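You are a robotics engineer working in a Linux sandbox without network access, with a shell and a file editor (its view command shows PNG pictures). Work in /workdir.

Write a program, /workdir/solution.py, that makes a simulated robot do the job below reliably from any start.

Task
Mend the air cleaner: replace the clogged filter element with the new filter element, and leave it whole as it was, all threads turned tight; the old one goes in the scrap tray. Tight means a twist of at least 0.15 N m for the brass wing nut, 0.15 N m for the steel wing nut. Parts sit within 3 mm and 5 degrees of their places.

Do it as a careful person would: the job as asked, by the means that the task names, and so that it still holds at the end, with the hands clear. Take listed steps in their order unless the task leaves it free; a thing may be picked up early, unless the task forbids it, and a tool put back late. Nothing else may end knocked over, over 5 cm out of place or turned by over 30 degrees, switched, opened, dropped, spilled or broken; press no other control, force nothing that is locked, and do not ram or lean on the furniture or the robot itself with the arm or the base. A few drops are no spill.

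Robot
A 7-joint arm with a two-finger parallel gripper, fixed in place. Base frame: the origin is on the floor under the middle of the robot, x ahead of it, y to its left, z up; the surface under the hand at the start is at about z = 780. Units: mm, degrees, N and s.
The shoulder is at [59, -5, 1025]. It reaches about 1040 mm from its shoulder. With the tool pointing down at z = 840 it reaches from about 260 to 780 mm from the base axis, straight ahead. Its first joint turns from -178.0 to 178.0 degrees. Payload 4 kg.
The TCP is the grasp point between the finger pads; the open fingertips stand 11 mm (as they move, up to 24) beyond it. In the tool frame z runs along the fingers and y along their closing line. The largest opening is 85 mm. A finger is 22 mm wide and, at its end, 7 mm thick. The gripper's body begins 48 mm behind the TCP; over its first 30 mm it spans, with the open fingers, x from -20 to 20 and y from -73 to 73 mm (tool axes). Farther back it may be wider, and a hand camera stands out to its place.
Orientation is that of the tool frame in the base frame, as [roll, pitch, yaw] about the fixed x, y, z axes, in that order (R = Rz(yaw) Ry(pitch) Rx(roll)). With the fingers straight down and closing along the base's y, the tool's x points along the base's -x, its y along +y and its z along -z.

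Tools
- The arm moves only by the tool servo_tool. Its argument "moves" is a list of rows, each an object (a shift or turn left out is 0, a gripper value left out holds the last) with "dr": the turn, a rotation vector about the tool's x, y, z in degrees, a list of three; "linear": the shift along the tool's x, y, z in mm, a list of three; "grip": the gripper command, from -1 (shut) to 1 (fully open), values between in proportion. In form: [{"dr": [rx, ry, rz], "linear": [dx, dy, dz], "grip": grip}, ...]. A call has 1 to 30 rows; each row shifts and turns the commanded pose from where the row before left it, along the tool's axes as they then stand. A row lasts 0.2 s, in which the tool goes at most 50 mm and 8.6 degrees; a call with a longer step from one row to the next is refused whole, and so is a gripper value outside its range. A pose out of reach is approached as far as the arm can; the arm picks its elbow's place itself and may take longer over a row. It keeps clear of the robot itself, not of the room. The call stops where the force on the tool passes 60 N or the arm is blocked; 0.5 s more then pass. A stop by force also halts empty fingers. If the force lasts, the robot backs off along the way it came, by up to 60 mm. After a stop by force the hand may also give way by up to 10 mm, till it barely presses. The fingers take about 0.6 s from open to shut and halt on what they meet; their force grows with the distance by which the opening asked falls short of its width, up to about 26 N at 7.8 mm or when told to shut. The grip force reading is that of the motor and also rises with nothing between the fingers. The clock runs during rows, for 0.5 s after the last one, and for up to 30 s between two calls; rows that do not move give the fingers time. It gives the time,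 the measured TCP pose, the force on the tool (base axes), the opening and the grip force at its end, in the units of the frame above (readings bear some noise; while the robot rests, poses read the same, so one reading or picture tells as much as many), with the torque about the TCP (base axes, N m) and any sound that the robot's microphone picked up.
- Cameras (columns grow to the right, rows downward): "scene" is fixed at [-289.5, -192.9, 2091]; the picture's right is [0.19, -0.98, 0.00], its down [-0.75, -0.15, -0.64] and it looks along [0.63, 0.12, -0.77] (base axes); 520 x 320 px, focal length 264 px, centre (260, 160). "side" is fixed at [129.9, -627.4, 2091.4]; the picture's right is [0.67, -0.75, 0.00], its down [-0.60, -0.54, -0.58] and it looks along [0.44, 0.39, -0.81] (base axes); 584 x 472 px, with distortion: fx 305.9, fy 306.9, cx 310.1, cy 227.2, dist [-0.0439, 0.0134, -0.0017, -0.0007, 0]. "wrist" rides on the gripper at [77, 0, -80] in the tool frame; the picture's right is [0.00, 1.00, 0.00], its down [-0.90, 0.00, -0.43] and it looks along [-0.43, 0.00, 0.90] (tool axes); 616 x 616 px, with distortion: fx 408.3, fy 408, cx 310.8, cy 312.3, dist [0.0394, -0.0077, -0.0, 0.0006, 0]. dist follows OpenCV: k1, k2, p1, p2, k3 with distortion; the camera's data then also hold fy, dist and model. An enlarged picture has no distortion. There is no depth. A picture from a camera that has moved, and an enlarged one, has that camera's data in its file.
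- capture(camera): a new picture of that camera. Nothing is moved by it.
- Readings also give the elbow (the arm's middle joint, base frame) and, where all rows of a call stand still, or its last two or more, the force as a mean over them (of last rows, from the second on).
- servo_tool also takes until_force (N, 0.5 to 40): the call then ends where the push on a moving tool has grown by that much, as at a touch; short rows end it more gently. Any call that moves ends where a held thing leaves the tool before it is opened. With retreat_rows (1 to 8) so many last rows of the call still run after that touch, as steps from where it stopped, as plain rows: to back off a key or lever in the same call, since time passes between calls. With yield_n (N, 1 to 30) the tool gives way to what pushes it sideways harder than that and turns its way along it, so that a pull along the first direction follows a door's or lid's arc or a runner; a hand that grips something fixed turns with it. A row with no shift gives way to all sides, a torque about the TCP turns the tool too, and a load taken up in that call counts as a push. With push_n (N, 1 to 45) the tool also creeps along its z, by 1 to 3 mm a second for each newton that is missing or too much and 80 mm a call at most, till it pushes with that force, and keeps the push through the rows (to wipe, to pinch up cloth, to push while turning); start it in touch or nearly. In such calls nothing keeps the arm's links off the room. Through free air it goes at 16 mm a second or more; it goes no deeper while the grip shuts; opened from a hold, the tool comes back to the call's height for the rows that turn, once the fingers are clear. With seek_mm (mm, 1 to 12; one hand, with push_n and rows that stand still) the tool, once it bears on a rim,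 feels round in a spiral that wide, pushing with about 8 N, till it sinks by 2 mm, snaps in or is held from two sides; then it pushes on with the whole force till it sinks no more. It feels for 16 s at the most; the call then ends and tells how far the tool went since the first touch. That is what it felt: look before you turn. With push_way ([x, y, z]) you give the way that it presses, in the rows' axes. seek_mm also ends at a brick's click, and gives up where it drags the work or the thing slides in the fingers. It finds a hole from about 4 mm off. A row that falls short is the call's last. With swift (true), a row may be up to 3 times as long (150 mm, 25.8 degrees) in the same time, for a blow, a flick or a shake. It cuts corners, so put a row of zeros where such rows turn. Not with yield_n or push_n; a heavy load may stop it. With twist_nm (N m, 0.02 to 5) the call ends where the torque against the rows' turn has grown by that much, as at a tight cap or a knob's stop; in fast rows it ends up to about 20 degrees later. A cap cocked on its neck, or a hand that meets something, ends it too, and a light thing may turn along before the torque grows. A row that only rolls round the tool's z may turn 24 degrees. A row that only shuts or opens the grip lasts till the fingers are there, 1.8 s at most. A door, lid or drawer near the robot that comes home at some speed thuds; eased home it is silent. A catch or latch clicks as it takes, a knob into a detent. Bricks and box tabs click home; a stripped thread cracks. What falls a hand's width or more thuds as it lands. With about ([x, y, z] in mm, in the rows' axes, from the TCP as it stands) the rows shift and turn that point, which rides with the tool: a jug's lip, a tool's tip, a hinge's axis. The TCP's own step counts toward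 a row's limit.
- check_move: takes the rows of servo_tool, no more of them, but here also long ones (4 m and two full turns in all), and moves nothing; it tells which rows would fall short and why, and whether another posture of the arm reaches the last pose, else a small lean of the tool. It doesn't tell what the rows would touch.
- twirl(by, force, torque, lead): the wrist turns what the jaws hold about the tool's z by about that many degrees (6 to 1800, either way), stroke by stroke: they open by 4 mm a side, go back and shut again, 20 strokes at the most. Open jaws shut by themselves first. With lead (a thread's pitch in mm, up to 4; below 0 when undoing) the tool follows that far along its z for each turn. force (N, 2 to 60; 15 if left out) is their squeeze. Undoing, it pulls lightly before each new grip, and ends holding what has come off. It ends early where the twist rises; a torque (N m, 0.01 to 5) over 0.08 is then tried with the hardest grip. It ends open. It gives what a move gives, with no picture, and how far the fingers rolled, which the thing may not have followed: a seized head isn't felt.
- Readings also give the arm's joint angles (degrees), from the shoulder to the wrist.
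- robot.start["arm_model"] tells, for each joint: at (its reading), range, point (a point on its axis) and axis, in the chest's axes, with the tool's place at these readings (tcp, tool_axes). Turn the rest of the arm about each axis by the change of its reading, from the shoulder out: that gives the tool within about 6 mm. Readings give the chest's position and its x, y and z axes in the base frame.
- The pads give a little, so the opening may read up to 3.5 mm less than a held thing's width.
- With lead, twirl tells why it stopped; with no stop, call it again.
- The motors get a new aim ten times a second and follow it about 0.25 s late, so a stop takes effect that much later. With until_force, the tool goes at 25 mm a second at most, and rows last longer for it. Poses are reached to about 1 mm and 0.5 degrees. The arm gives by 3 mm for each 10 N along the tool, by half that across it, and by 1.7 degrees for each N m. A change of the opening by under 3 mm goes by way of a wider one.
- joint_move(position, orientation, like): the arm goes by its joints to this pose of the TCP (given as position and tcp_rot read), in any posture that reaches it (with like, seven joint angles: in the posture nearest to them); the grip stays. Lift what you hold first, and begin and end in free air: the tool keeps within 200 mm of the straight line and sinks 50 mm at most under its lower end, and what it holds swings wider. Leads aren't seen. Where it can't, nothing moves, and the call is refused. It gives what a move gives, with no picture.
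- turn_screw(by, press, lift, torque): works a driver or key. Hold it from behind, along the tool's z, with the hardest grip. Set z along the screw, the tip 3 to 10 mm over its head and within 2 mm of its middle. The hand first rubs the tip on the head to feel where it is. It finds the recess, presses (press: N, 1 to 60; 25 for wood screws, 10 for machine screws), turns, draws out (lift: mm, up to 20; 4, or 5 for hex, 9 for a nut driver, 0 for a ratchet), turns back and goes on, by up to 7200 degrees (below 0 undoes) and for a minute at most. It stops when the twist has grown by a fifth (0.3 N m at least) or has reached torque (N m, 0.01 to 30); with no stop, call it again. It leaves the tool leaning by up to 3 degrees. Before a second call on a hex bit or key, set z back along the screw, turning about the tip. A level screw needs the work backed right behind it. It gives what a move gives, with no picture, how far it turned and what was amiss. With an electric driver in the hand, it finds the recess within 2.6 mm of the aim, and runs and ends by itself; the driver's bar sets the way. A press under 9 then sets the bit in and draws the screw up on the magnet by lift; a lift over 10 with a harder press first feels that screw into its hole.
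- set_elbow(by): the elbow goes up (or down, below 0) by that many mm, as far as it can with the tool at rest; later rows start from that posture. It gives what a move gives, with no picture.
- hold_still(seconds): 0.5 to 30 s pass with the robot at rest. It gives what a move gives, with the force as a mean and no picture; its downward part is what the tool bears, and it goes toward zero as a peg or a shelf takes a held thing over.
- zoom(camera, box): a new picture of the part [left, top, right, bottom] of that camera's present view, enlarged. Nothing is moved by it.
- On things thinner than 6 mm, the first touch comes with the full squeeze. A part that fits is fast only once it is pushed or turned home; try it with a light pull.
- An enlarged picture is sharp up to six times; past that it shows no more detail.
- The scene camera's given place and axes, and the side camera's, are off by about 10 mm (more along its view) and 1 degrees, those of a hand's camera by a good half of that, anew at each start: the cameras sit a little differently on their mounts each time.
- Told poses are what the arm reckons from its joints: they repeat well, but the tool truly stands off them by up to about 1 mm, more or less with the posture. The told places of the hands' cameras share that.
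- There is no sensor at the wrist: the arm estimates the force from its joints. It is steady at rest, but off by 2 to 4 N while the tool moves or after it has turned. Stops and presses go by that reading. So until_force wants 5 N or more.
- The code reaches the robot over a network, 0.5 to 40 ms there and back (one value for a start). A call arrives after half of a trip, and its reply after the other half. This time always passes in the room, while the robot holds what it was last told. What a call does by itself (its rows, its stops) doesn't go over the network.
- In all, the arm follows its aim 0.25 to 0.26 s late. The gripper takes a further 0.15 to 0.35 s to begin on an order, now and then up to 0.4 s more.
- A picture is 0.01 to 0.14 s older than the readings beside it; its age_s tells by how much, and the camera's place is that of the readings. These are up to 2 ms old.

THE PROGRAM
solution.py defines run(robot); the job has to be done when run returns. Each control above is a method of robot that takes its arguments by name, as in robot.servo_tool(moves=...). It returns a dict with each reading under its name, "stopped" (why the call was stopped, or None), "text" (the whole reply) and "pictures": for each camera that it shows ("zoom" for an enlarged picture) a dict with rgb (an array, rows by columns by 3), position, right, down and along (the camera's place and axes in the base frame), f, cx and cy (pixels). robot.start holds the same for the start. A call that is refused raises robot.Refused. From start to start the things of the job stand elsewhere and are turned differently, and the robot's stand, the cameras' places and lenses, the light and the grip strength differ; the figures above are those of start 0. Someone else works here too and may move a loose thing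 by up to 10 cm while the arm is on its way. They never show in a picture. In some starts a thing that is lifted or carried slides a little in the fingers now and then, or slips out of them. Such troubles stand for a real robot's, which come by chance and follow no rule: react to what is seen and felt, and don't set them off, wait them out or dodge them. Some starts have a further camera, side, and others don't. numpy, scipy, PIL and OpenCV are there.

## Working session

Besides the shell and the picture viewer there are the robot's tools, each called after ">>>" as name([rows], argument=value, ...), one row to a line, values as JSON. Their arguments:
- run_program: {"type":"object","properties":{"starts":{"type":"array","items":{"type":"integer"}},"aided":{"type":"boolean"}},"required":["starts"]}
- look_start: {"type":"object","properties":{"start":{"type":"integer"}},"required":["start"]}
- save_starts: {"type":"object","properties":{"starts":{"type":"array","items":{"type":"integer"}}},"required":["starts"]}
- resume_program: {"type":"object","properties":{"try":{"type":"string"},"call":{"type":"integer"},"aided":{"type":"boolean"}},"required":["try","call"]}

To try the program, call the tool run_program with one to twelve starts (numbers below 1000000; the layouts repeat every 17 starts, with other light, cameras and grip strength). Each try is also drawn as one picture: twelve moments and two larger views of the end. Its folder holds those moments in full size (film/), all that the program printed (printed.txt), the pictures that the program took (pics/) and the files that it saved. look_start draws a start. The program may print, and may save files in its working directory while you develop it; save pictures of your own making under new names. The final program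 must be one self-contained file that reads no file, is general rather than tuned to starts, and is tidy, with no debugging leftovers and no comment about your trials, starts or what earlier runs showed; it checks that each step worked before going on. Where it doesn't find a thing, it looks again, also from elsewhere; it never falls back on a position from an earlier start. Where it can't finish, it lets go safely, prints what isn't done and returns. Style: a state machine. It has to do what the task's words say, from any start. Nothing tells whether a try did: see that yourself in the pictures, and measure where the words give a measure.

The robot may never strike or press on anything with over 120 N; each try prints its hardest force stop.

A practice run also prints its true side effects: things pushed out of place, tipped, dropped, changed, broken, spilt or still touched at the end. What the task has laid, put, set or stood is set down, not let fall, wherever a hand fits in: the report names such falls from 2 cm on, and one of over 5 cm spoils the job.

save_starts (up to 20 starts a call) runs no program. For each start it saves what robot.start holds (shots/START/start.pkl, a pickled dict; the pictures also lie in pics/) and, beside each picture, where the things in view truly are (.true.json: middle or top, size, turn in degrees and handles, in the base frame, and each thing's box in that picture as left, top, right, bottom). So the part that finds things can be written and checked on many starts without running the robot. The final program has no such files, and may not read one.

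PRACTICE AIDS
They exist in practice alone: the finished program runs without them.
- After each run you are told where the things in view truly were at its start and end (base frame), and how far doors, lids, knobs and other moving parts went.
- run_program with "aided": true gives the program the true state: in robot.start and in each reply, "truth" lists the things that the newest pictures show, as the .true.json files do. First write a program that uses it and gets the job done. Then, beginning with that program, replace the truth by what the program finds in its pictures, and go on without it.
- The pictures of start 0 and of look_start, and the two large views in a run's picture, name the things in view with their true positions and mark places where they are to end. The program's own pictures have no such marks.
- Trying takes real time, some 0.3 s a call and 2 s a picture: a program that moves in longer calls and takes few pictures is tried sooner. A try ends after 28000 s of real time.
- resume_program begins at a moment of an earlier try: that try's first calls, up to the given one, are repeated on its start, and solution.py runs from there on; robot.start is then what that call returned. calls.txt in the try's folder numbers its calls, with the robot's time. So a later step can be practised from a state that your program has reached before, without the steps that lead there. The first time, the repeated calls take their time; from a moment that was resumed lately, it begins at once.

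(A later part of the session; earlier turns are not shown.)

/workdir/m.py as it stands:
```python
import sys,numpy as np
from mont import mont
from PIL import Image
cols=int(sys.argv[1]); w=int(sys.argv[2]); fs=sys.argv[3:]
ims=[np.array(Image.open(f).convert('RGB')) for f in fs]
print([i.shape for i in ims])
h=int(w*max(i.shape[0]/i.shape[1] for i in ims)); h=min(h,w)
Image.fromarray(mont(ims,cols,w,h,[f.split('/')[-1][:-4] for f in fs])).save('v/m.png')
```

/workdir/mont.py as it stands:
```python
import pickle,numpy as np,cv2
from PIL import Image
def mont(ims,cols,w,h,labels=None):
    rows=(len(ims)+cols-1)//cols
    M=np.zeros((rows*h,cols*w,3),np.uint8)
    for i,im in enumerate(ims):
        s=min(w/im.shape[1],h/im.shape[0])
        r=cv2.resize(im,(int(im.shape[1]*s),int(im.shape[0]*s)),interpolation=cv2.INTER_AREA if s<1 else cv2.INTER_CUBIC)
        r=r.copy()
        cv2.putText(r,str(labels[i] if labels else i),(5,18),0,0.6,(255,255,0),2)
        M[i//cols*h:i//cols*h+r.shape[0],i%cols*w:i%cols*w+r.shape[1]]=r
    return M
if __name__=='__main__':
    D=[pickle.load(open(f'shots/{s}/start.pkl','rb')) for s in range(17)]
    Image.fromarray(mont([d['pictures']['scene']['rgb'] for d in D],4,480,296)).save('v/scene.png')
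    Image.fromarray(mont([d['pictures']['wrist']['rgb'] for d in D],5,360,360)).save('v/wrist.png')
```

```bash
cd /workdir; wc -l src/*; grep -v "^#" runs/015_start0/log.txt | cut -c1-170 | grep -v "TRUE \(steel\|brass\)" | head -190
```

```text
   84 src/1_head.py
  259 src/2_vision.py
  209 src/3_arm.py
  590 src/4_job.py
   67 src/9_dev.py
 1209 total
== FIND_CLEANER steel wing nut bench 780 stud None
      TRUE new filter element [504.0, -196.0] 780.0 -98.0 0
      TRUE red cover [354.0, -353.0] 838.0 -135.0 0
      TRUE air cleaner housing [354.0, -353.0] 780.0 -135.0 0
      TRUE scrap tray [212.0, -481.0] 780.0 -135.0 0
    find_part steel wing nut foot[ 353.57 -350.94  924.  ] tilt0.0 sup0.59 w46
== CALIBRATE steel wing nut bench 780 stud [ 353.57 -350.94  780.  ]
    find_part steel wing nut foot[ 353.93 -349.95  926.  ] tilt0.0 sup0.67 w46
    find_part steel wing nut foot[ 353.34 -351.49  926.  ] tilt0.0 sup0.51 w46
    find_part steel wing nut foot[ 354.23 -350.57  932.  ] tilt0.0 sup0.50 w46
    find_part steel wing nut foot[ 358.46 -354.08  932.  ] tilt0.0 sup0.51 w46
    find_part steel wing nut foot[ 350.57 -353.98  932.  ] tilt0.0 sup0.57 w46
    fit_mount (array([ 3.14, -1.38, -0.64,  0.68, -0.17,  0.15]), array([ 354.59, -354.74,  940.45]), 0.09411932154585578)
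    find_part steel wing nut foot[ 354.52 -354.96  930.45] tilt0.0 sup0.47 w36
    fit_mount (array([ 2.93, -0.61, -2.29,  0.68, -0.1 ,  0.19]), array([ 354.57, -354.78,  942.2 ]), 0.09728249998716176)
    find_part steel wing nut foot[ 354.62 -354.74  932.2 ] tilt0.0 sup0.47 w46
    find_part steel wing nut foot[ 354.7  -354.69  932.2 ] tilt0.0 sup0.59 w46
    find_part steel wing nut foot[ 354.32 -354.61  932.2 ] tilt0.0 sup0.45 w46
    find_part steel wing nut foot[ 354.61 -354.71  932.2 ] tilt0.0 sup0.42 w30
    fit_mount (array([ 3.3 , -0.55, -2.15,  0.69, -0.21,  0.14]), array([ 354.53, -354.72,  942.2 ]), 0.09936945444645229)
== MAP_BENCH steel wing nut bench 780.2 stud [ 354.53 -354.72  780.2 ]
    find_tray [ 217.42 -482.95  780.2 ]
    find_part new filter element foot[ 506.02 -197.49  780.2 ] tilt0.0 sup0.91 w0
== TAKE_OFF steel wing nut bench 780.2 stud [ 354.53 -354.72  780.2 ]
    find_part steel wing nut foot[ 354.51 -354.9   932.2 ] tilt0.0 sup0.57 w42
    find_part steel wing nut foot[ 354.54 -354.68  932.2 ] tilt0.0 sup0.45 w46
    find_part steel wing nut foot[ 354.69 -354.22  932.2 ] tilt0.0 sup0.68 w46
    note_held [-0.18 -0.65 15.7 ] n[ 0. -0. -1.] sup0.68 lean0.0
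      TRUE red cover [354.0, -354.0] 838.0 -135.0 0
      TRUE air cleaner housing [354.0, -354.0] 780.0 -135.0 0
      TRUE white retaining plate [354.0, -354.0] 893.0 -135.0 0
    note_held [-2.72  0.94 18.75] n[ 0.05  0.   -1.  ] sup0.81 lean2.6
== SET_DOWN steel wing nut bench 780.2 stud [ 354.54 -354.68  780.2 ]
    parking_place (array([ 504.53, -324.72,  780.2 ]), np.float64(8.85410666036016))
    find_part steel wing nut foot[ 508.61 -323.59  780.2 ] tilt0.0 sup0.69 w172
== TAKE_OFF red cover bench 780.2 stud [ 354.54 -354.68  780.2 ]
    find_part red cover foot[ 355.44 -355.68  838.2 ] tilt0.0 sup0.65 w0
    find_part red cover foot[ 355.3  -355.59  838.2 ] tilt0.0 sup0.51 w0
    note_held [-0.12  0.16  9.8 ] n[-0. -0. -1.] sup0.51 lean-0.1
      TRUE red cover [354.0, -354.0] 856.0 -135.0 1
      TRUE red cover [354.0, -354.0] 960.0 -135.0 1
      TRUE foam sleeve [354.0, -354.0] 838.0 -135.0 0
    note_held [-2.46  0.22 11.37] n[-0.03 -0.   -1.  ] sup0.83 lean-1.6
== SET_DOWN red cover bench 780.2 stud [ 354.54 -354.68  780.2 ]
    parking_place (array([ 612.53, -288.72,  780.2 ]), np.float64(-27.585900238331845))
      TRUE red cover [610.0, -287.0] 960.0 -112.0 1
      TRUE red cover [612.0, -289.0] 841.0 -112.0 1
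      TRUE red cover [612.0, -288.0] 790.0 -112.0 1
      TRUE red cover [613.0, -288.0] 780.0 -112.0 1
      TRUE red cover [613.0, -288.0] 780.0 -112.0 0
    find_part red cover foot[ 613.32 -289.19  780.2 ] tilt0.0 sup0.65 w0
== TAKE_OFF brass wing nut bench 780.2 stud [ 354.54 -354.68  780.2 ]
    find_part brass wing nut foot[ 354.11 -354.13  902.2 ] tilt0.0 sup0.63 w46
    find_part brass wing nut foot[ 355.19 -353.86  902.2 ] tilt0.0 sup0.59 w44
    find_part brass wing nut foot[ 355.27 -354.24  902.2 ] tilt0.0 sup0.54 w10
    note_held [ 0.27 -0.96 15.7 ] n[-0.  0. -1.] sup0.54 lean-0.1
      TRUE foam sleeve [355.0, -354.0] 838.0 -135.0 0
      TRUE foam sleeve [355.0, -355.0] 838.0 -135.0 0
      TRUE clogged filter element [354.0, -354.0] 838.0 -135.0 0
    note_held [-1.25  1.   16.58] n[ 0.05 -0.01 -1.  ] sup0.61 lean2.8
== SET_DOWN brass wing nut bench 780.2 stud [ 355.19 -353.86  780.2 ]
    parking_place (array([ 276.53, -588.72,  780.2 ]), np.float64(-69.81205644269794))
    note_held [ 0.25  0.44 16.48] n[ 0.03  0.02 -1.  ] sup0.60 lean1.5
    find_part brass wing nut foot[ 277.73 -588.97  780.2 ] tilt0.0 sup0.73 w92
== TAKE_OFF retaining plate bench 780.2 stud [ 355.19 -353.86  780.2 ]
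    find_part retaining plate foot[ 355.44 -355.72  893.2 ] tilt0.0 sup0.70 w0
    find_part retaining plate foot[ 355.38 -355.7   893.2 ] tilt0.0 sup0.61 w0
    note_held [-0.3   0.36 12.2 ] n[-0.   -0.01 -1.  ] sup0.61 lean-0.2
      TRUE white retaining plate [354.0, -354.0] 913.0 -135.0 0
      TRUE white retaining plate [354.0, -354.0] 963.0 -135.0 0
== SET_DOWN retaining plate bench 780.2 stud [ 355.19 -353.86  780.2 ]
    parking_place (array([ 120.53, -576.72,  780.2 ]), np.float64(-114.016960447021))
      TRUE white retaining plate [122.0, -576.0] 961.0 162.0 0
      TRUE white retaining plate [121.0, -576.0] 961.0 162.0 0
    note_held [-0.93 -0.51 12.85] n[ 0. -0. -1.] sup0.85 lean0.3
      TRUE white retaining plate [121.0, -575.0] 839.0 161.0 0
      TRUE white retaining plate [119.0, -576.0] 791.0 162.0 0
      TRUE white retaining plate [120.0, -576.0] 780.0 162.0 0
    find_part retaining plate foot[ 120.5  -577.87  780.2 ] tilt0.0 sup0.99 w0
== TAKE_OFF foam sleeve bench 780.2 stud [ 355.19 -353.86  780.2 ]
    find_part foam sleeve foot[ 355.85 -355.95  838.2 ] tilt0.0 sup0.71 w0
      TRUE foam sleeve [354.0, -355.0] 838.0 -135.0 0
    find_part foam sleeve foot[ 354.85 -356.39  838.2 ] tilt0.0 sup0.62 w0
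    note_held [-0.16  0.21  6.3 ] n[ 0. -0. -1.] sup0.62 lean0.0
      TRUE foam sleeve [354.0, -355.0] 858.0 -135.0 0
      TRUE foam sleeve [353.0, -355.0] 960.0 -135.0 1
== SET_DOWN foam sleeve bench 780.2 stud [ 355.19 -353.86  780.2 ]
    parking_place (array([ 372.53, -192.72,  780.2 ]), np.float64(-46.6560753087136))
      TRUE foam sleeve [371.0, -190.0] 959.0 -131.0 1
      TRUE foam sleeve [371.0, -191.0] 839.0 -131.0 0
      TRUE foam sleeve [372.0, -192.0] 790.0 -131.0 0
      TRUE foam sleeve [372.0, -192.0] 780.0 -131.0 0
    find_part foam sleeve foot[ 373.2  -194.13  780.2 ] tilt0.0 sup0.77 w0
== TAKE_OFF clogged filter element bench 780.2 stud [ 355.19 -353.86  780.2 ]
    find_part clogged filter element foot[ 354.8 -356.   838.2] tilt0.0 sup0.64 w0
    find_part clogged filter element foot[ 354.89 -355.81  838.2 ] tilt0.0 sup0.69 w0
    note_held [-0.57  0.19  6.7 ] n[ 0.  0. -1.] sup0.69 lean0.2
      TRUE clogged filter element [353.0, -354.0] 858.0 -135.0 1
      TRUE clogged filter element [353.0, -355.0] 960.0 -135.0 0
== SET_DOWN clogged filter element bench 780.2 stud [ 355.19 -353.86  780.2 ]
      TRUE clogged filter element [210.0, -460.0] 1032.0 -157.0 25
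    find_tray [ 228.43 -478.86  780.2 ]
      TRUE clogged filter element [228.0, -477.0] 954.0 -155.0 0
      TRUE clogged filter element [228.0, -477.0] 953.0 -155.0 0
      TRUE clogged filter element [227.0, -477.0] 844.0 -155.0 0
      TRUE clogged filter element [228.0, -477.0] 793.0 -155.0 0
      TRUE clogged filter element [228.0, -476.0] 784.0 -155.0 0
      TRUE clogged filter element [228.0, -477.0] 784.0 -155.0 0
    find_part clogged filter element foot[ 228.81 -479.02  784.2 ] tilt0.0 sup0.95 w0
== FETCH new filter element bench 780.2 stud [ 355.19 -353.86  780.2 ]
    find_part new filter element foot[ 505.6  -196.48  780.2 ] tilt0.0 sup1.00 w0
    find_part new filter element foot[ 505.35 -197.    780.2 ] tilt0.0 sup0.99 w0
    find_part new filter element foot[ 505.15 -197.21  780.2 ] tilt0.0 sup0.89 w0
    note_held [0.24 0.59 5.7 ] n[-0.01 -0.   -1.  ] sup0.89 lean-0.4
      TRUE new filter element [504.0, -197.0] 800.0 -98.0 0
      TRUE new filter element [504.0, -196.0] 960.0 -98.0 1
== FIT new filter element bench 780.2 stud [ 355.19 -353.86  780.2 ]
      TRUE new filter element [303.0, -294.0] 959.0 -124.0 0
    find_part dish of the housing foot[ 355.1  -355.06  780.2 ] tilt0.0 sup0.98 w0
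    find_part stud foot[ 354.91 -354.94  780.2 ] tilt0.0 sup0.92 w0
      TRUE new filter element [354.0, -355.0] 959.0 -124.0 0
      TRUE new filter element [354.0, -353.0] 946.0 -125.0 0
      TRUE new filter element [354.0, -353.0] 947.0 -125.0 0
      TRUE new filter element [353.0, -354.0] 945.0 -125.0 1
      TRUE new filter element [355.0, -353.0] 947.0 -124.0 0
      TRUE new filter element [354.0, -354.0] 945.0 -125.0 1
      TRUE new filter element [355.0, -353.0] 947.0 -125.0 0
      TRUE new filter element [354.0, -354.0] 890.0 -125.0 1
      TRUE new filter element [355.0, -354.0] 892.0 -124.0 1
      TRUE new filter element [354.0, -353.0] 891.0 -125.0 0
      TRUE new filter element [354.0, -354.0] 890.0 -125.0 1
      TRUE new filter element [354.0, -353.0] 892.0 -125.0 0
      TRUE new filter element [355.0, -354.0] 890.0 -125.0 0
      TRUE new filter element [354.0, -354.0] 838.0 -124.0 0
      TRUE new filter element [354.0, -353.0] 838.0 -125.0 0
    find_part new filter element foot[ 354.79 -354.68  838.2 ] tilt0.0 sup0.56 w0
== FETCH foam sleeve bench 780.2 stud [ 354.91 -354.94  780.2 ]
    find_part foam sleeve foot[ 372.92 -193.42  780.2 ] tilt0.0 sup0.50 w0
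    find_part foam sleeve foot[ 373.25 -193.78  780.2 ] tilt0.0 sup0.70 w0
      TRUE foam sleeve [371.0, -193.0] 780.0 -131.0 0
    find_part foam sleeve foot[ 372.64 -193.82  780.2 ] tilt0.0 sup0.62 w0
    note_held [-0.52  0.43  7.2 ] n[ 0. -0. -1.] sup0.62 lean0.1
      TRUE foam sleeve [371.0, -192.0] 800.0 -131.0 0
      TRUE foam sleeve [371.0, -192.0] 960.0 -131.0 0
== FIT foam sleeve bench 780.2 stud [ 354.91 -354.94  780.2 ]
      TRUE foam sleeve [304.0, -296.0] 960.0 -134.0 0
    find_part dish of the housing foot[ 355.07 -355.17  780.2 ] tilt0.0 sup0.99 w0
    find_part stud foot[ 354.86 -354.95  780.2 ] tilt0.0 sup0.77 w0
      TRUE foam sleeve [354.0, -353.0] 960.0 -134.0 0
      TRUE foam sleeve [354.0, -353.0] 947.0 -134.0 0
      TRUE foam sleeve [354.0, -354.0] 946.0 -134.0 0
      TRUE foam sleeve [355.0, -353.0] 947.0 -134.0 0
      TRUE foam sleeve [353.0, -354.0] 945.0 -134.0 0
      TRUE foam sleeve [354.0, -353.0] 946.0 -134.0 0
      TRUE foam sleeve [354.0, -354.0] 894.0 -135.0 0
      TRUE foam sleeve [354.0, -354.0] 895.0 -135.0 0
      TRUE foam sleeve [354.0, -353.0] 894.0 -134.0 0
      TRUE foam sleeve [354.0, -353.0] 894.0 -134.0 1
      TRUE foam sleeve [354.0, -353.0] 894.0 -134.0 0
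      TRUE foam sleeve [354.0, -353.0] 893.0 -134.0 0
      TRUE new filter element [354.0, -354.0] 838.0 -125.0 0
      TRUE foam sleeve [355.0, -354.0] 838.0 -134.0 0
    find_part foam sleeve foot[ 355.44 -355.51  838.2 ] tilt0.0 sup0.68 w0
== FETCH retaining plate bench 780.2 stud [ 354.86 -354.95  780.2 ]
    find_part retaining plate foot[ 120.76 -578.17  780.2 ] tilt0.0 sup1.00 w0
    find_part retaining plate foot[ 120.22 -577.89  780.2 ] tilt0.0 sup0.99 w0
      TRUE white retaining plate [121.0, -576.0] 780.0 162.0 0
    find_part retaining plate foot[ 121.04 -577.99  780.2 ] tilt0.0 sup0.91 w0
    note_held [-0.21 -0.83 11.9 ] n[ 0. -0. -1.] sup0.91 lean0.2
      TRUE white retaining plate [120.0, -577.0] 800.0 162.0 0
      TRUE white retaining plate [120.0, -577.0] 963.0 162.0 0
    note_held [-0.29 -0.21 12.75] n[ 0.01 -0.   -1.  ] sup0.82 lean0.5
== FIT retaining plate bench 780.2 stud [ 354.86 -354.95  780.2 ]
      TRUE white retaining plate [305.0, -297.0] 962.0 -134.0 0
    find_part dish of the housing foot[ 355.14 -354.71  780.2 ] tilt0.0 sup0.99 w0
    find_part stud foot[ 354.91 -354.68  780.2 ] tilt0.0 sup0.84 w0
      TRUE white retaining plate [354.0, -354.0] 962.0 -134.0 0
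      TRUE white retaining plate [354.0, -353.0] 946.0 -134.0 1
      TRUE white retaining plate [354.0, -354.0] 947.0 -134.0 0
      TRUE white retaining plate [355.0, -354.0] 946.0 -134.0 0
      TRUE white retaining plate [353.0, -353.0] 946.0 -134.0 1
      TRUE white retaining plate [354.0, -355.0] 947.0 -134.0 0
      TRUE white retaining plate [354.0, -354.0] 946.0 -134.0 0
      TRUE white retaining plate [354.0, -355.0] 946.0 -134.0 1
      TRUE white retaining plate [354.0, -354.0] 947.0 -133.0 0
      TRUE white retaining plate [354.0, -354.0] 946.0 -134.0 0
      TRUE white retaining plate [354.0, -355.0] 947.0 -134.0 1
      TRUE white retaining plate [354.0, -354.0] 947.0 -134.0 0
      TRUE white retaining plate [354.0, -354.0] 946.0 -134.0 0
      TRUE white retaining plate [354.0, -354.0] 899.0 -134.0 1
```

```bash
cd /workdir; tail -32 runs/015_start0/log.txt | cut -c1-330; ls runs/015_start0/pics | tail -5
```

```text
#487 servo t713 n3 lin[75.7, -1.2, 0.4] dr[-0.0, -0.2, 0.1]  p[354.7, -355.3, 983.5] r[179.8, -0.2, -50.3] F[0.1, -1.9, 1.8] Mz0.21 gap56.8 J3,7 1,0  
      TRUE white retaining plate [354.0, -354.0] 962.0 -134.0 0
#488 zoom pic69 [156, 258, 446, 548]
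#489 servo t715 n4 lin[-0.3, -0.4, 15.5] dr[0.2, 0.3, -0.0] {'until_force': 10} p[354.6, -354.3, 967.8] r[-180.0, -0.9, -50.3] F[1.3, -1.3, 0.9] Mz-0.04 gap56.8 J3,7 1,0  
      TRUE white retaining plate [354.0, -353.0] 946.0 -134.0 1
#490 servo t715 n1 lin[0.7, 0.2, -0.1] dr[0.0, -0.4, -0.0]  p[354.6, -355.3, 967.8] r[179.8, -0.2, -50.3] F[1.4, -0.4, 1.3] Mz-0.04 gap56.8 J3,7 1,0  
      TRUE white retaining plate [354.0, -354.0] 947.0 -134.0 0
#491 servo t716 n1 lin[-0.1, -0.4, -0.2] dr[0.2, 0.3, -0.0]  p[355.7, -355.2, 967.8] r[-179.7, -0.5, -50.3] F[1.3, -1.6, -1.5] Mz0.01 gap56.8 J3,7 1,1  
      TRUE white retaining plate [355.0, -354.0] 946.0 -134.0 0
#492 servo t717 n1 lin[-0.7, 0.5, -0.2] dr[-0.3, 0.0, -0.0]  p[354.2, -353.9, 967.9] r[-180.0, -0.9, -50.3] F[2.2, -0.1, -0.1] Mz-0.02 gap56.8 J3,7 1,0  
      TRUE white retaining plate [353.0, -353.0] 946.0 -134.0 1
#493 servo t718 n1 lin[1.2, 0.2, -0.0] dr[0.0, -0.4, -0.0]  p[355.0, -355.7, 968.0] r[179.8, -0.2, -50.3] F[2.0, 0.1, 0.5] Mz-0.05 gap56.8 J3,7 1,0  
      TRUE white retaining plate [354.0, -355.0] 947.0 -134.0 0
#494 servo t718 n1 lin[-0.7, -0.4, 0.0] dr[0.2, 0.3, -0.0]  p[354.7, -354.5, 967.8] r[-179.7, -0.5, -50.3] F[-0.1, 0.1, 1.7] Mz0.0 gap56.8 J3,7 1,1  
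      TRUE white retaining plate [354.0, -354.0] 946.0 -134.0 0
#495 servo t719 n1 lin[0.4, 0.2, -0.2] dr[-0.3, 0.0, -0.0] {'until_force': 10} p[355.0, -355.6, 967.8] r[179.6, -0.7, -50.3] F[-0.8, -1.8, -0.7] Mz-0.01 gap56.8 J3,7 1,0  
      TRUE white retaining plate [354.0, -355.0] 946.0 -134.0 1
#496 servo t720 n1 lin[-0.6, -0.3, -0.2] dr[0.4, -0.2, -0.0]  p[354.9, -354.5, 968.7] r[-179.7, -0.5, -49.8] F[-0.8, -2.1, -1.6] Mz-0.1 gap56.8 J3,7 1,1  
      TRUE white retaining plate [354.0, -354.0] 947.0 -133.0 0
#497 servo t721 n1 lin[0.3, 0.3, 0.7] dr[-0.3, 0.0, 0.5]  p[355.1, -354.9, 967.3] r[-179.7, -0.5, -50.3] F[-0.2, 0.4, -1.0] Mz0.02 gap56.8 J3,7 1,1  
      TRUE white retaining plate [354.0, -354.0] 946.0 -134.0 0
#498 servo t721 n1 lin[-0.1, 0.2, -0.7] dr[-0.3, 0.0, -0.0]  p[354.6, -355.2, 968.6] r[179.6, -0.7, -50.3] F[0.2, -0.6, 0.1] Mz0.16 gap56.8 J3,7 1,0  
      TRUE white retaining plate [354.0, -355.0] 947.0 -134.0 1
#499 servo t722 n1 lin[-0.0, -0.4, 0.6] dr[0.4, -0.2, -0.0]  p[354.9, -355.3, 967.9] r[179.8, -0.3, -50.3] F[1.1, 0.1, -1.5] Mz-0.07 gap56.8 J3,7 1,0  
      TRUE white retaining plate [354.0, -354.0] 947.0 -134.0 0
#500 servo t723 n1 lin[-0.3, -0.2, -0.1] dr[0.2, 0.2, -0.0]  p[354.9, -355.2, 967.6] r[-179.7, -0.5, -50.3] F[-0.8, -0.4, -2.4] Mz-0.02 gap56.8 J3,7 1,1  
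      TRUE white retaining plate [354.0, -354.0] 946.0 -134.0 0
#501 servo t727 n21 lin[-0.5, 0.0, 60.6] dr[-0.3, -0.0, -0.0] {'until_force': 9} p[355.4, -354.9, 920.5] r[179.6, -0.7, -50.3] F[0.7, 0.1, 0.9] Mz0.06 gap56.3 J3,7 1,0 STOP[stopped in row 19: the force on the tool changed by as much as was asked; the commanded pose now lies on the row's line, as far along as the tool got] stoppe
      TRUE white retaining plate [354.0, -354.0] 899.0 -134.0 1
!! Setback the retaining plate stops 5.5 mm over its seat
== TAKE_STOCK retaining plate bench 780.2 stud [ 354.91 -354.68  780.2 ]
!! Stuck setback
534_zoom.png
536_zoom.json
536_zoom.png
538_zoom.json
538_zoom.png
```

View /workdir/runs/015_start0/film.png

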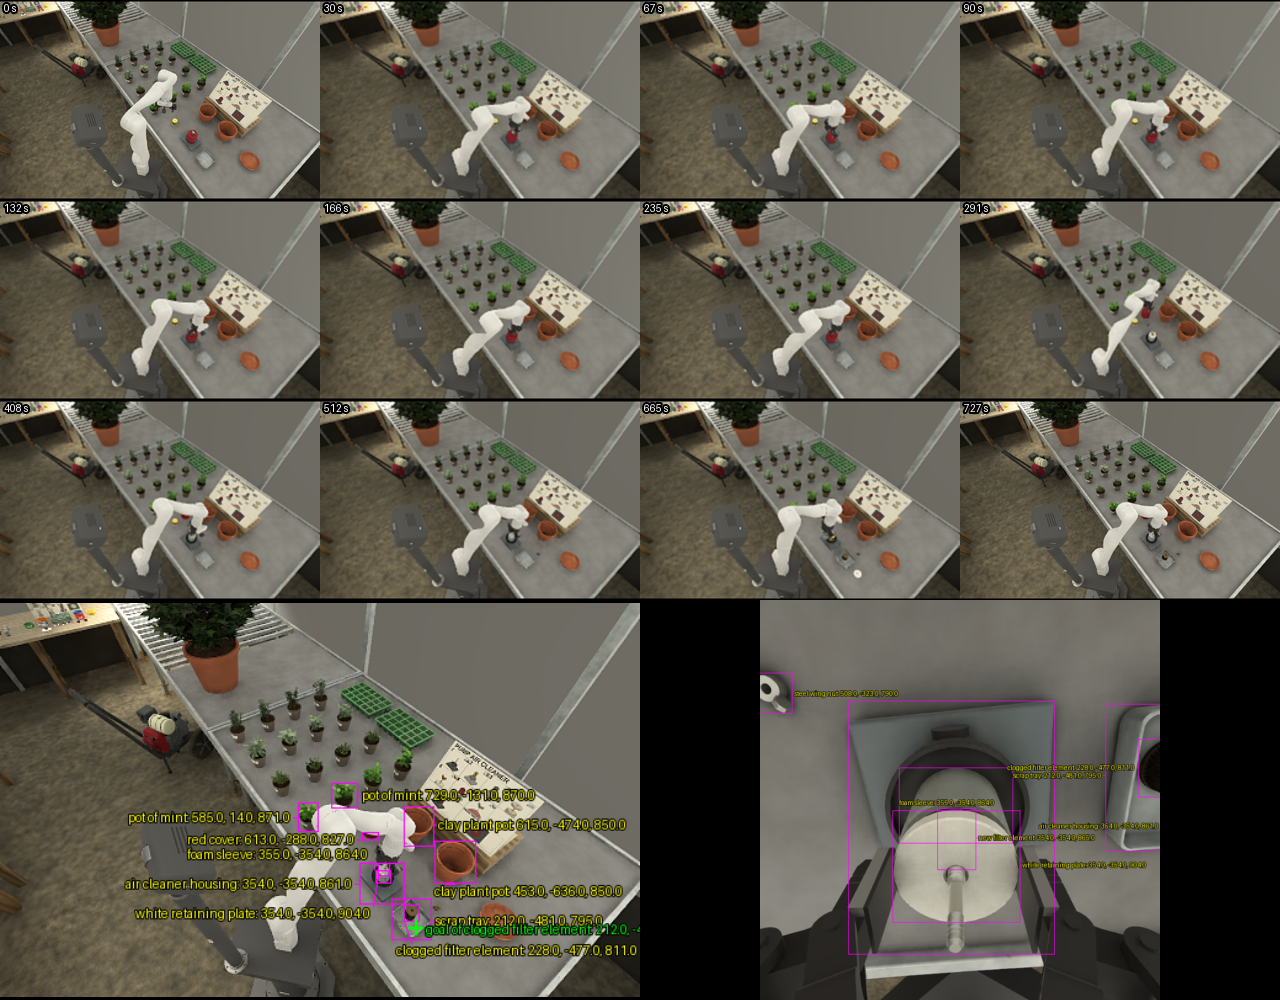

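```bash
cd /workdir; nproc; ls -l --time-style=full-iso runs/015_start0/ | cut -c30-; ls -l --time-style=full-iso runs/015_start0/pics/*.png | awk '{print $7,$9}' | sed 's/\.[0-9]* runs.*pics\// /' | awk 'NR%6==1' | tr '\n' ';'; head -5 runs/015_start0/calls.txt; sed -n '/== TAKE_OFF steel/,/== TAKE_OFF red/p' runs/015_start0/log.txt | cut -c1-200 | sed -n '1,50p'
```

```text
2

951 1970-01-01 00:00:00.000000000 +0000 calls.txt
096 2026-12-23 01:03:16.482273507 +0000 film
310 1970-01-01 00:00:00.000000000 +0000 film.png
885 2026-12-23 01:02:36.547396260 +0000 log.txt
096 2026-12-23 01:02:24.734708847 +0000 pics
259 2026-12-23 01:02:36.547396260 +0000 printed.txt
209 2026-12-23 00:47:29.499228251 +0000 solution.py
00:00:00 000_scene.png;00:00:00 008_zoom.png;00:00:00 035_zoom.png;00:00:00 051_wrist.png;00:00:00 196_zoom.png;00:00:00 227_zoom.png;00:00:00 356_zoom.png;00:00:00 394_zoom.png;00:00:00 424_zoom.png;00:00:00 452_zoom.png;00:00:00 483_zoom.png;00:00:00 520_zoom.png;1 1.3 s servo_tool
2 10.0 s joint_move
3 10.0 s capture
4 10.1 s capture
5 10.2 s zoom
== TAKE_OFF steel wing nut bench 780.2 stud [ 354.53 -354.72  780.2 ]
#43 servo t66 n7 lin[-85.0, -193.2, 94.9] dr[5.5, -25.0, -24.5]  p[328.7, -323.4, 983.4] r[179.7, 0.2, -50.4] F[1.7, -3.1, 1.9] Mz0.33 gap85.1 J3,7 -4,-2  
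#44 zoom pic17 [183, 122, 420, 359]
    find_part steel wing nut foot[ 354.51 -354.9   932.2 ] tilt0.0 sup0.57 w42
#45 servo t68 n1 lin[0, 0, 0] dr[0, 0, 0] g[48]  p[328.6, -323.3, 984.0] r[179.7, 0.2, -50.5] F[4.1, -0.8, 2.1] Mz0.16 gap48.4 J3,7 -4,-2  
#46 servo t71 n12 lin[28.2, -23.8, -15.8] dr[0.5, 0.2, 87.5]  p[354.9, -355.1, 999.1] r[179.8, 0.3, -138.0] F[-0.3, 1.1, 0.2] Mz-0.03 gap48.4 J3,7 16,-81  
#47 servo t72 n1 lin[0.0, 0.5, -0.6] dr[0.2, 0.3, 0.0] {'until_force': 12} p[354.7, -353.9, 1000.5] r[-179.7, 0.0, -137.9] F[0.8, -1.9, -1.3] Mz0.13 gap48.4 J3,7 16,-82  
#48 zoom pic18 [210, 238, 399, 428]
    find_part steel wing nut foot[ 354.54 -354.68  932.2 ] tilt0.0 sup0.45 w46
#49 servo t73 n1 lin[0, 0, 0] dr[0, 0, 0] g[36]  p[353.7, -354.3, 1000.3] r[-179.7, 0.0, -137.9] F[0.6, -1.8, 1.3] Mz0.16 gap36.4 J3,7 16,-82  
#50 servo t74 n1 lin[-0.4, -0.8, 15.6] dr[-0.3, -0.0, -3.9]  p[355.6, -354.9, 984.5] r[-180.0, 0.0, -134.0] F[-1.6, -1.1, -1.5] Mz0.13 gap36.4 J3,7 13,-78  
#51 servo t76 n6 lin[0.6, 0.9, 25.3] dr[-0.0, -0.0, 0.0] {'until_force': 10} p[353.8, -354.3, 959.3] r[-180.0, 0.0, -134.0] F[2.9, 0.7, -0.9] Mz-0.03 gap36.4 J3,7 13,-78  
#52 servo t76 n1 lin[-0.2, -0.8, 1.6] dr[-0.0, -0.0, 0.0]  p[353.8, -354.3, 958.3] r[-179.9, 0.0, -134.0] F[2.9, 1.3, 0.9] Mz0.06 gap36.4 J3,7 13,-78  
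#53 servo t77 n1 lin[-0.2, -0.8, 0.6] dr[-0.1, 0.0, -0.0]  p[355.1, -354.9, 956.9] r[-180.0, 0.0, -134.0] F[0.6, -0.7, 0.8] Mz-0.02 gap36.4 J3,7 13,-78  
#54 servo t78 n1 lin[0.2, 0.6, -0.8] dr[-0.0, -0.0, 0.0]  p[355.1, -354.9, 958.2] r[-179.9, 0.0, -134.0] F[1.4, -0.9, 0.4] Mz-0.07 gap36.4 J3,7 13,-78  
#55 servo t78 n1 lin[0.2, 0.6, 0.5] dr[-0.1, 0.0, -0.0]  p[354.5, -354.4, 958.0] r[-179.9, 0.0, -134.0] F[3.4, -1.2, 0.6] Mz-0.03 gap36.4 J3,7 13,-78  
#56 servo t80 n1 lin[0, 0, 0] dr[0, 0, 0] g[0]  p[354.1, -353.9, 957.9] r[-180.0, 0.0, -134.0] F[1.5, -0.4, 0.8] Mz-0.05 gap17.9 J3,7 13,-78  
#57 zoom pic19 [197, 299, 406, 507]
    find_part steel wing nut foot[ 354.69 -354.22  932.2 ] tilt0.0 sup0.68 w46
    note_held [-0.18 -0.65 15.7 ] n[ 0. -0. -1.] sup0.68 lean0.0
#58 servo t84 n15 lin[0, 0, 0] dr[0.0, 0.0, -173.7]  p[354.3, -353.7, 958.1] r[-179.7, -0.1, 40.2] F[7.4, -1.0, 6.0] Mz0.04 gap17.9 J3,7 -28,78  
      TRUE steel wing nut [354.0, -353.0] 932.0 39.0 0
#59 servo t84 n2 lin[0.0, -0.0, -3.5] dr[0, 0, 0]  p[354.3, -353.7, 958.1] r[-179.7, -0.1, 40.2] F[6.4, -1.7, -5.5] Mz0.08 gap17.9 J3,7 -28,78  
#60 servo t85 n2 lin[-0.0, 0.0, 3.5] dr[0, 0, 0]  p[354.3, -353.7, 958.1] r[-179.7, -0.1, 40.2] F[7.2, -0.9, 1.4] Mz0.13 gap17.9 J3,7 -28,78  
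#61 servo t90 n17 lin[0.0, -0.0, -1.5] dr[0.0, 0.0, 180.0] g[50]  p[354.4, -354.5, 959.4] r[179.9, 0.0, -140.4] F[1.8, -0.3, 0.1] Mz-0.07 gap50.1 J3,7 15,-83  
#62 servo t90 n1 lin[0.0, -0.2, 1.2] dr[0.1, 0.0, -0.6]  p[354.3, -354.1, 958.2] r[179.9, 0.0, -139.8] F[2.5, 1.5, 0.4] Mz0.03 gap50.1 J3,7 15,-83  
#63 servo t91 n1 lin[0.2, -0.6, 0.0] dr[0.1, 0.0, -0.0]  p[354.3, -355.2, 957.8] r[179.9, 0.0, -139.8] F[3.1, -1.2, -0.9] Mz0.02 gap50.1 J3,7 15,-83  
#64 servo t93 n1 lin[0, 0, 0] dr[0, 0, 0] g[0]  p[353.8, -354.6, 957.8] r[179.7, 0.0, -139.4] F[0.8, 2.0, 1.1] Mz-0.06 gap17.9 J3,7 15,-82  
      TRUE red cover [354.0, -354.0] 838.0 -135.0 0
#65 servo t96 n15 lin[0, 0, 0] dr[0.0, 0.0, -179.1]  p[354.9, -353.4, 958.2] r[179.9, 0.1, 39.7] F[5.5, 1.8, 2.8] Mz0.2 gap17.9 J3,7 -28,78  
      TRUE steel wing nut [354.0, -353.0] 933.0 -143.0 0
#66 servo t97 n2 lin[-0.0, 0.0, -3.5] dr[0, 0, 0]  p[354.9, -353.6, 958.2] r[-179.9, -0.1, 40.0] F[6.6, 1.6, -3.6] Mz0.28 gap17.9 J3,7 -28,78  
      TRUE steel wing nut [354.0, -354.0] 933.0 -143.0 0
#67 servo t98 n2 lin[-0.0, 0.0, 3.5] dr[0, 0, 0]  p[354.9, -353.6, 958.2] r[-179.9, -0.1, 40.0] F[5.3, 2.5, 2.4] Mz0.23 gap17.9 J3,7 -28,78  
#68 servo t104 n17 lin[0.0, -0.0, -1.5] dr[0.0, 0.0, 180.0] g[50]  p[353.5, -355.2, 959.0] r[180.0, -0.1, -140.5] F[-0.5, -1.6, -0.1] Mz-0.11 gap50.1 J3,7 16,-83  
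      TRUE steel wing nut [354.0, -353.0] 933.0 -142.0 0
#69 servo t105 n1 lin[-1.1, -0.3, 0.3] dr[0.0, -0.1, -0.5]  p[354.4, -354.9, 959.1] r[180.0, -0.1, -140.0] F[0.4, 0.0, 0.6] Mz-0.2 gap50.1 J3,7 16,-83  
#70 servo t106 n1 lin[0, 0, 0] dr[0, 0, 0] g[0]  p[353.9, -354.1, 958.8] r[179.8, -0.1, -140.0] F[0.0, 2.9, 2.2] Mz-0.17 gap17.9 J3,7 16,-83  
      TRUE steel wing nut [354.0, -354.0] 933.0 -142.0 0
      TRUE air cleaner housing [354.0, -354.0] 780.0 -135.0 0
#71 servo t110 n15 lin[0, 0, 0] dr[0.0, 0.0, -179.7]  p[354.7, -353.5, 959.1] r[-179.8, -0.3, 40.1] F[1.9, 2.7, 5.5] Mz0.02 gap17.9 J3,7 -27,79  
      TRUE steel wing nut [354.0, -354.0] 933.0 36.0 0
#72 servo t110 n2 lin[0.0, -0.0, -3.5] dr[0, 0, 0]  p[354.7, -353.6, 959.1] r[-179.8, -0.3, 40.1] F[5.3, 1.8, -2.9] Mz0.08 gap17.9 J3,7 -27,79  
#73 servo t111 n2 lin[-0.0, 0.0, 3.5] dr[0, 0, 0]  p[354.7, -353.6, 959.1] r[-179.8, -0.4, 40.1] F[4.2, 2.2, 3.4] Mz0.1 gap17.9 J3,7 -27,79  
#74 servo t116 n17 lin[0.0, -0.0, -1.5] dr[0.0, 0.0, 180.0] g[50]  p[355.0, -354.2, 960.3] r[180.0, -0.1, -140.3] F[1.7, 0.4, 0.1] Mz-0.06 gap50.1 J3,7 16,-83  
#75 servo t117 n1 lin[0.7, -0.1, 1.1] dr[0.0, -0.1, -0.4]  p[354.3, -355.9, 959.4] r[179.9, -0.2, -140.1] F[0.7, 0.6, -0.1] Mz-0.13 gap50.1 J3,7 16,-83  
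#76 servo t118 n1 lin[-1.0, 0.8, 0.2] dr[0.1, -0.2, -0.2]  p[354.0, -354.2, 959.1] r[-179.8, 0.3, -139.6] F[0.2, -0.8, -0.2] Mz-0.06 gap50.1 J3,7 16,-82  
#77 servo t118 n1 lin[-0.1, -0.7, -0.1] dr[-0.2, 0.3, 0.3]  p[355.4, -355.0, 959.2] r[179.9, -0.2, -140.1] F[0.6, -2.4, 0.5] Mz-0.12 gap50.1 J3,7 16,-83  
#78 servo t119 n1 lin[0.5, 0.8, 0.0] dr[0.1, -0.2, -0.2]  p[354.3, -355.3, 959.2] r[-179.8, 0.3, -139.6] F[2.8, -0.1, 0.5] Mz-0.07 gap50.1 J3,7 16,-82  
#79 servo t120 n1 lin[-0.6, 0.3, 0.0] dr[-0.2, 0.3, 0.3]  p[354.0, -354.0, 959.4] r[-180.0, -0.2, -140.1] F[2.8, -0.4, 0.6] Mz0.08 gap50.1 J3,7 16,-83  
```

```bash
cd /workdir; ls runs/015_start0/pics | grep png | tr '\n' ' '; cat runs/015_start0/pics/538_zoom.json; python m.py 8 200 $(ls runs/015_start0/pics/*.png | sed -n '4,59p')
```

```text
000_scene.png 000_side.png 000_wrist.png 004_wrist.png 005_wrist.png 006_zoom.png 008_zoom.png 010_zoom.png 013_zoom.png 015_zoom.png 018_zoom.png 020_zoom.png 035_zoom.png 038_zoom.png 040_zoom.png 043_zoom.png 046_wrist.png 049_wrist.png 051_wrist.png 054_zoom.png 059_zoom.png 069_zoom.png 186_zoom.png 189_zoom.png 196_zoom.png 201_zoom.png 212_zoom.png 215_zoom.png 217_zoom.png 224_zoom.png 227_zoom.png 231_zoom.png 238_zoom.png 342_zoom.png 345_zoom.png 351_zoom.png 356_zoom.png 366_zoom.png 370_zoom.png 372_zoom.png 378_zoom.png 383_zoom.png 394_zoom.png 397_zoom.png 399_zoom.png 405_zoom.png 410_zoom.png 421_zoom.png 424_zoom.png 426_wrist.png 428_zoom.png 434_zoom.png 437_zoom.png 442_zoom.png 452_zoom.png 455_zoom.png 457_zoom.png 459_zoom.png 476_zoom.png 479_zoom.png 483_zoom.png 493_zoom.png 496_zoom.png 499_zoom.png 501_zoom.png 517_zoom.png 520_zoom.png 524_zoom.png 531_zoom.png 534_zoom.png 536_zoom.png 538_zoom.png {"position": [404.4, -414.8, 1064.7], "right":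 [-0.7689, -0.6394, 0.0037], "down": [-0.577, 0.6962, 0.4271], "along": [-0.2756, 0.3263, -0.9042], "f": 871.9, "cx": 328.8, "cy": 117.0, "age_s": 0.028}[(616, 616, 3), (616, 616, 3), (616, 616, 3), (616, 616, 3), (616, 616, 3), (616, 616, 3), (616, 616, 3), (616, 616, 3), (616, 616, 3), (616, 616, 3), (616, 616, 3), (616, 616, 3), (616, 616, 3), (616, 616, 3), (616, 616, 3), (616, 616, 3), (616, 616, 3), (616, 616, 3), (616, 616, 3), (616, 616, 3), (616, 616, 3), (616, 616, 3), (616, 616, 3), (616, 616, 3), (616, 616, 3), (616, 616, 3), (616, 616, 3), (616, 616, 3), (616, 616, 3), (616, 616, 3), (616, 616, 3), (616, 616, 3), (616, 616, 3), (616, 616, 3), (616, 616, 3), (616, 616, 3), (616, 616, 3), (616, 616, 3), (616, 616, 3), (616, 616, 3), (616, 616, 3), (616, 616, 3), (616, 616, 3), (616, 616, 3), (616, 616, 3), (616, 616, 3), (616, 616, 3), (616, 616, 3), (616, 616, 3), (616, 616, 3), (616, 616, 3), (616, 616, 3), (616, 616, 3), (616, 616, 3), (616, 616, 3), (616, 616, 3)]
```

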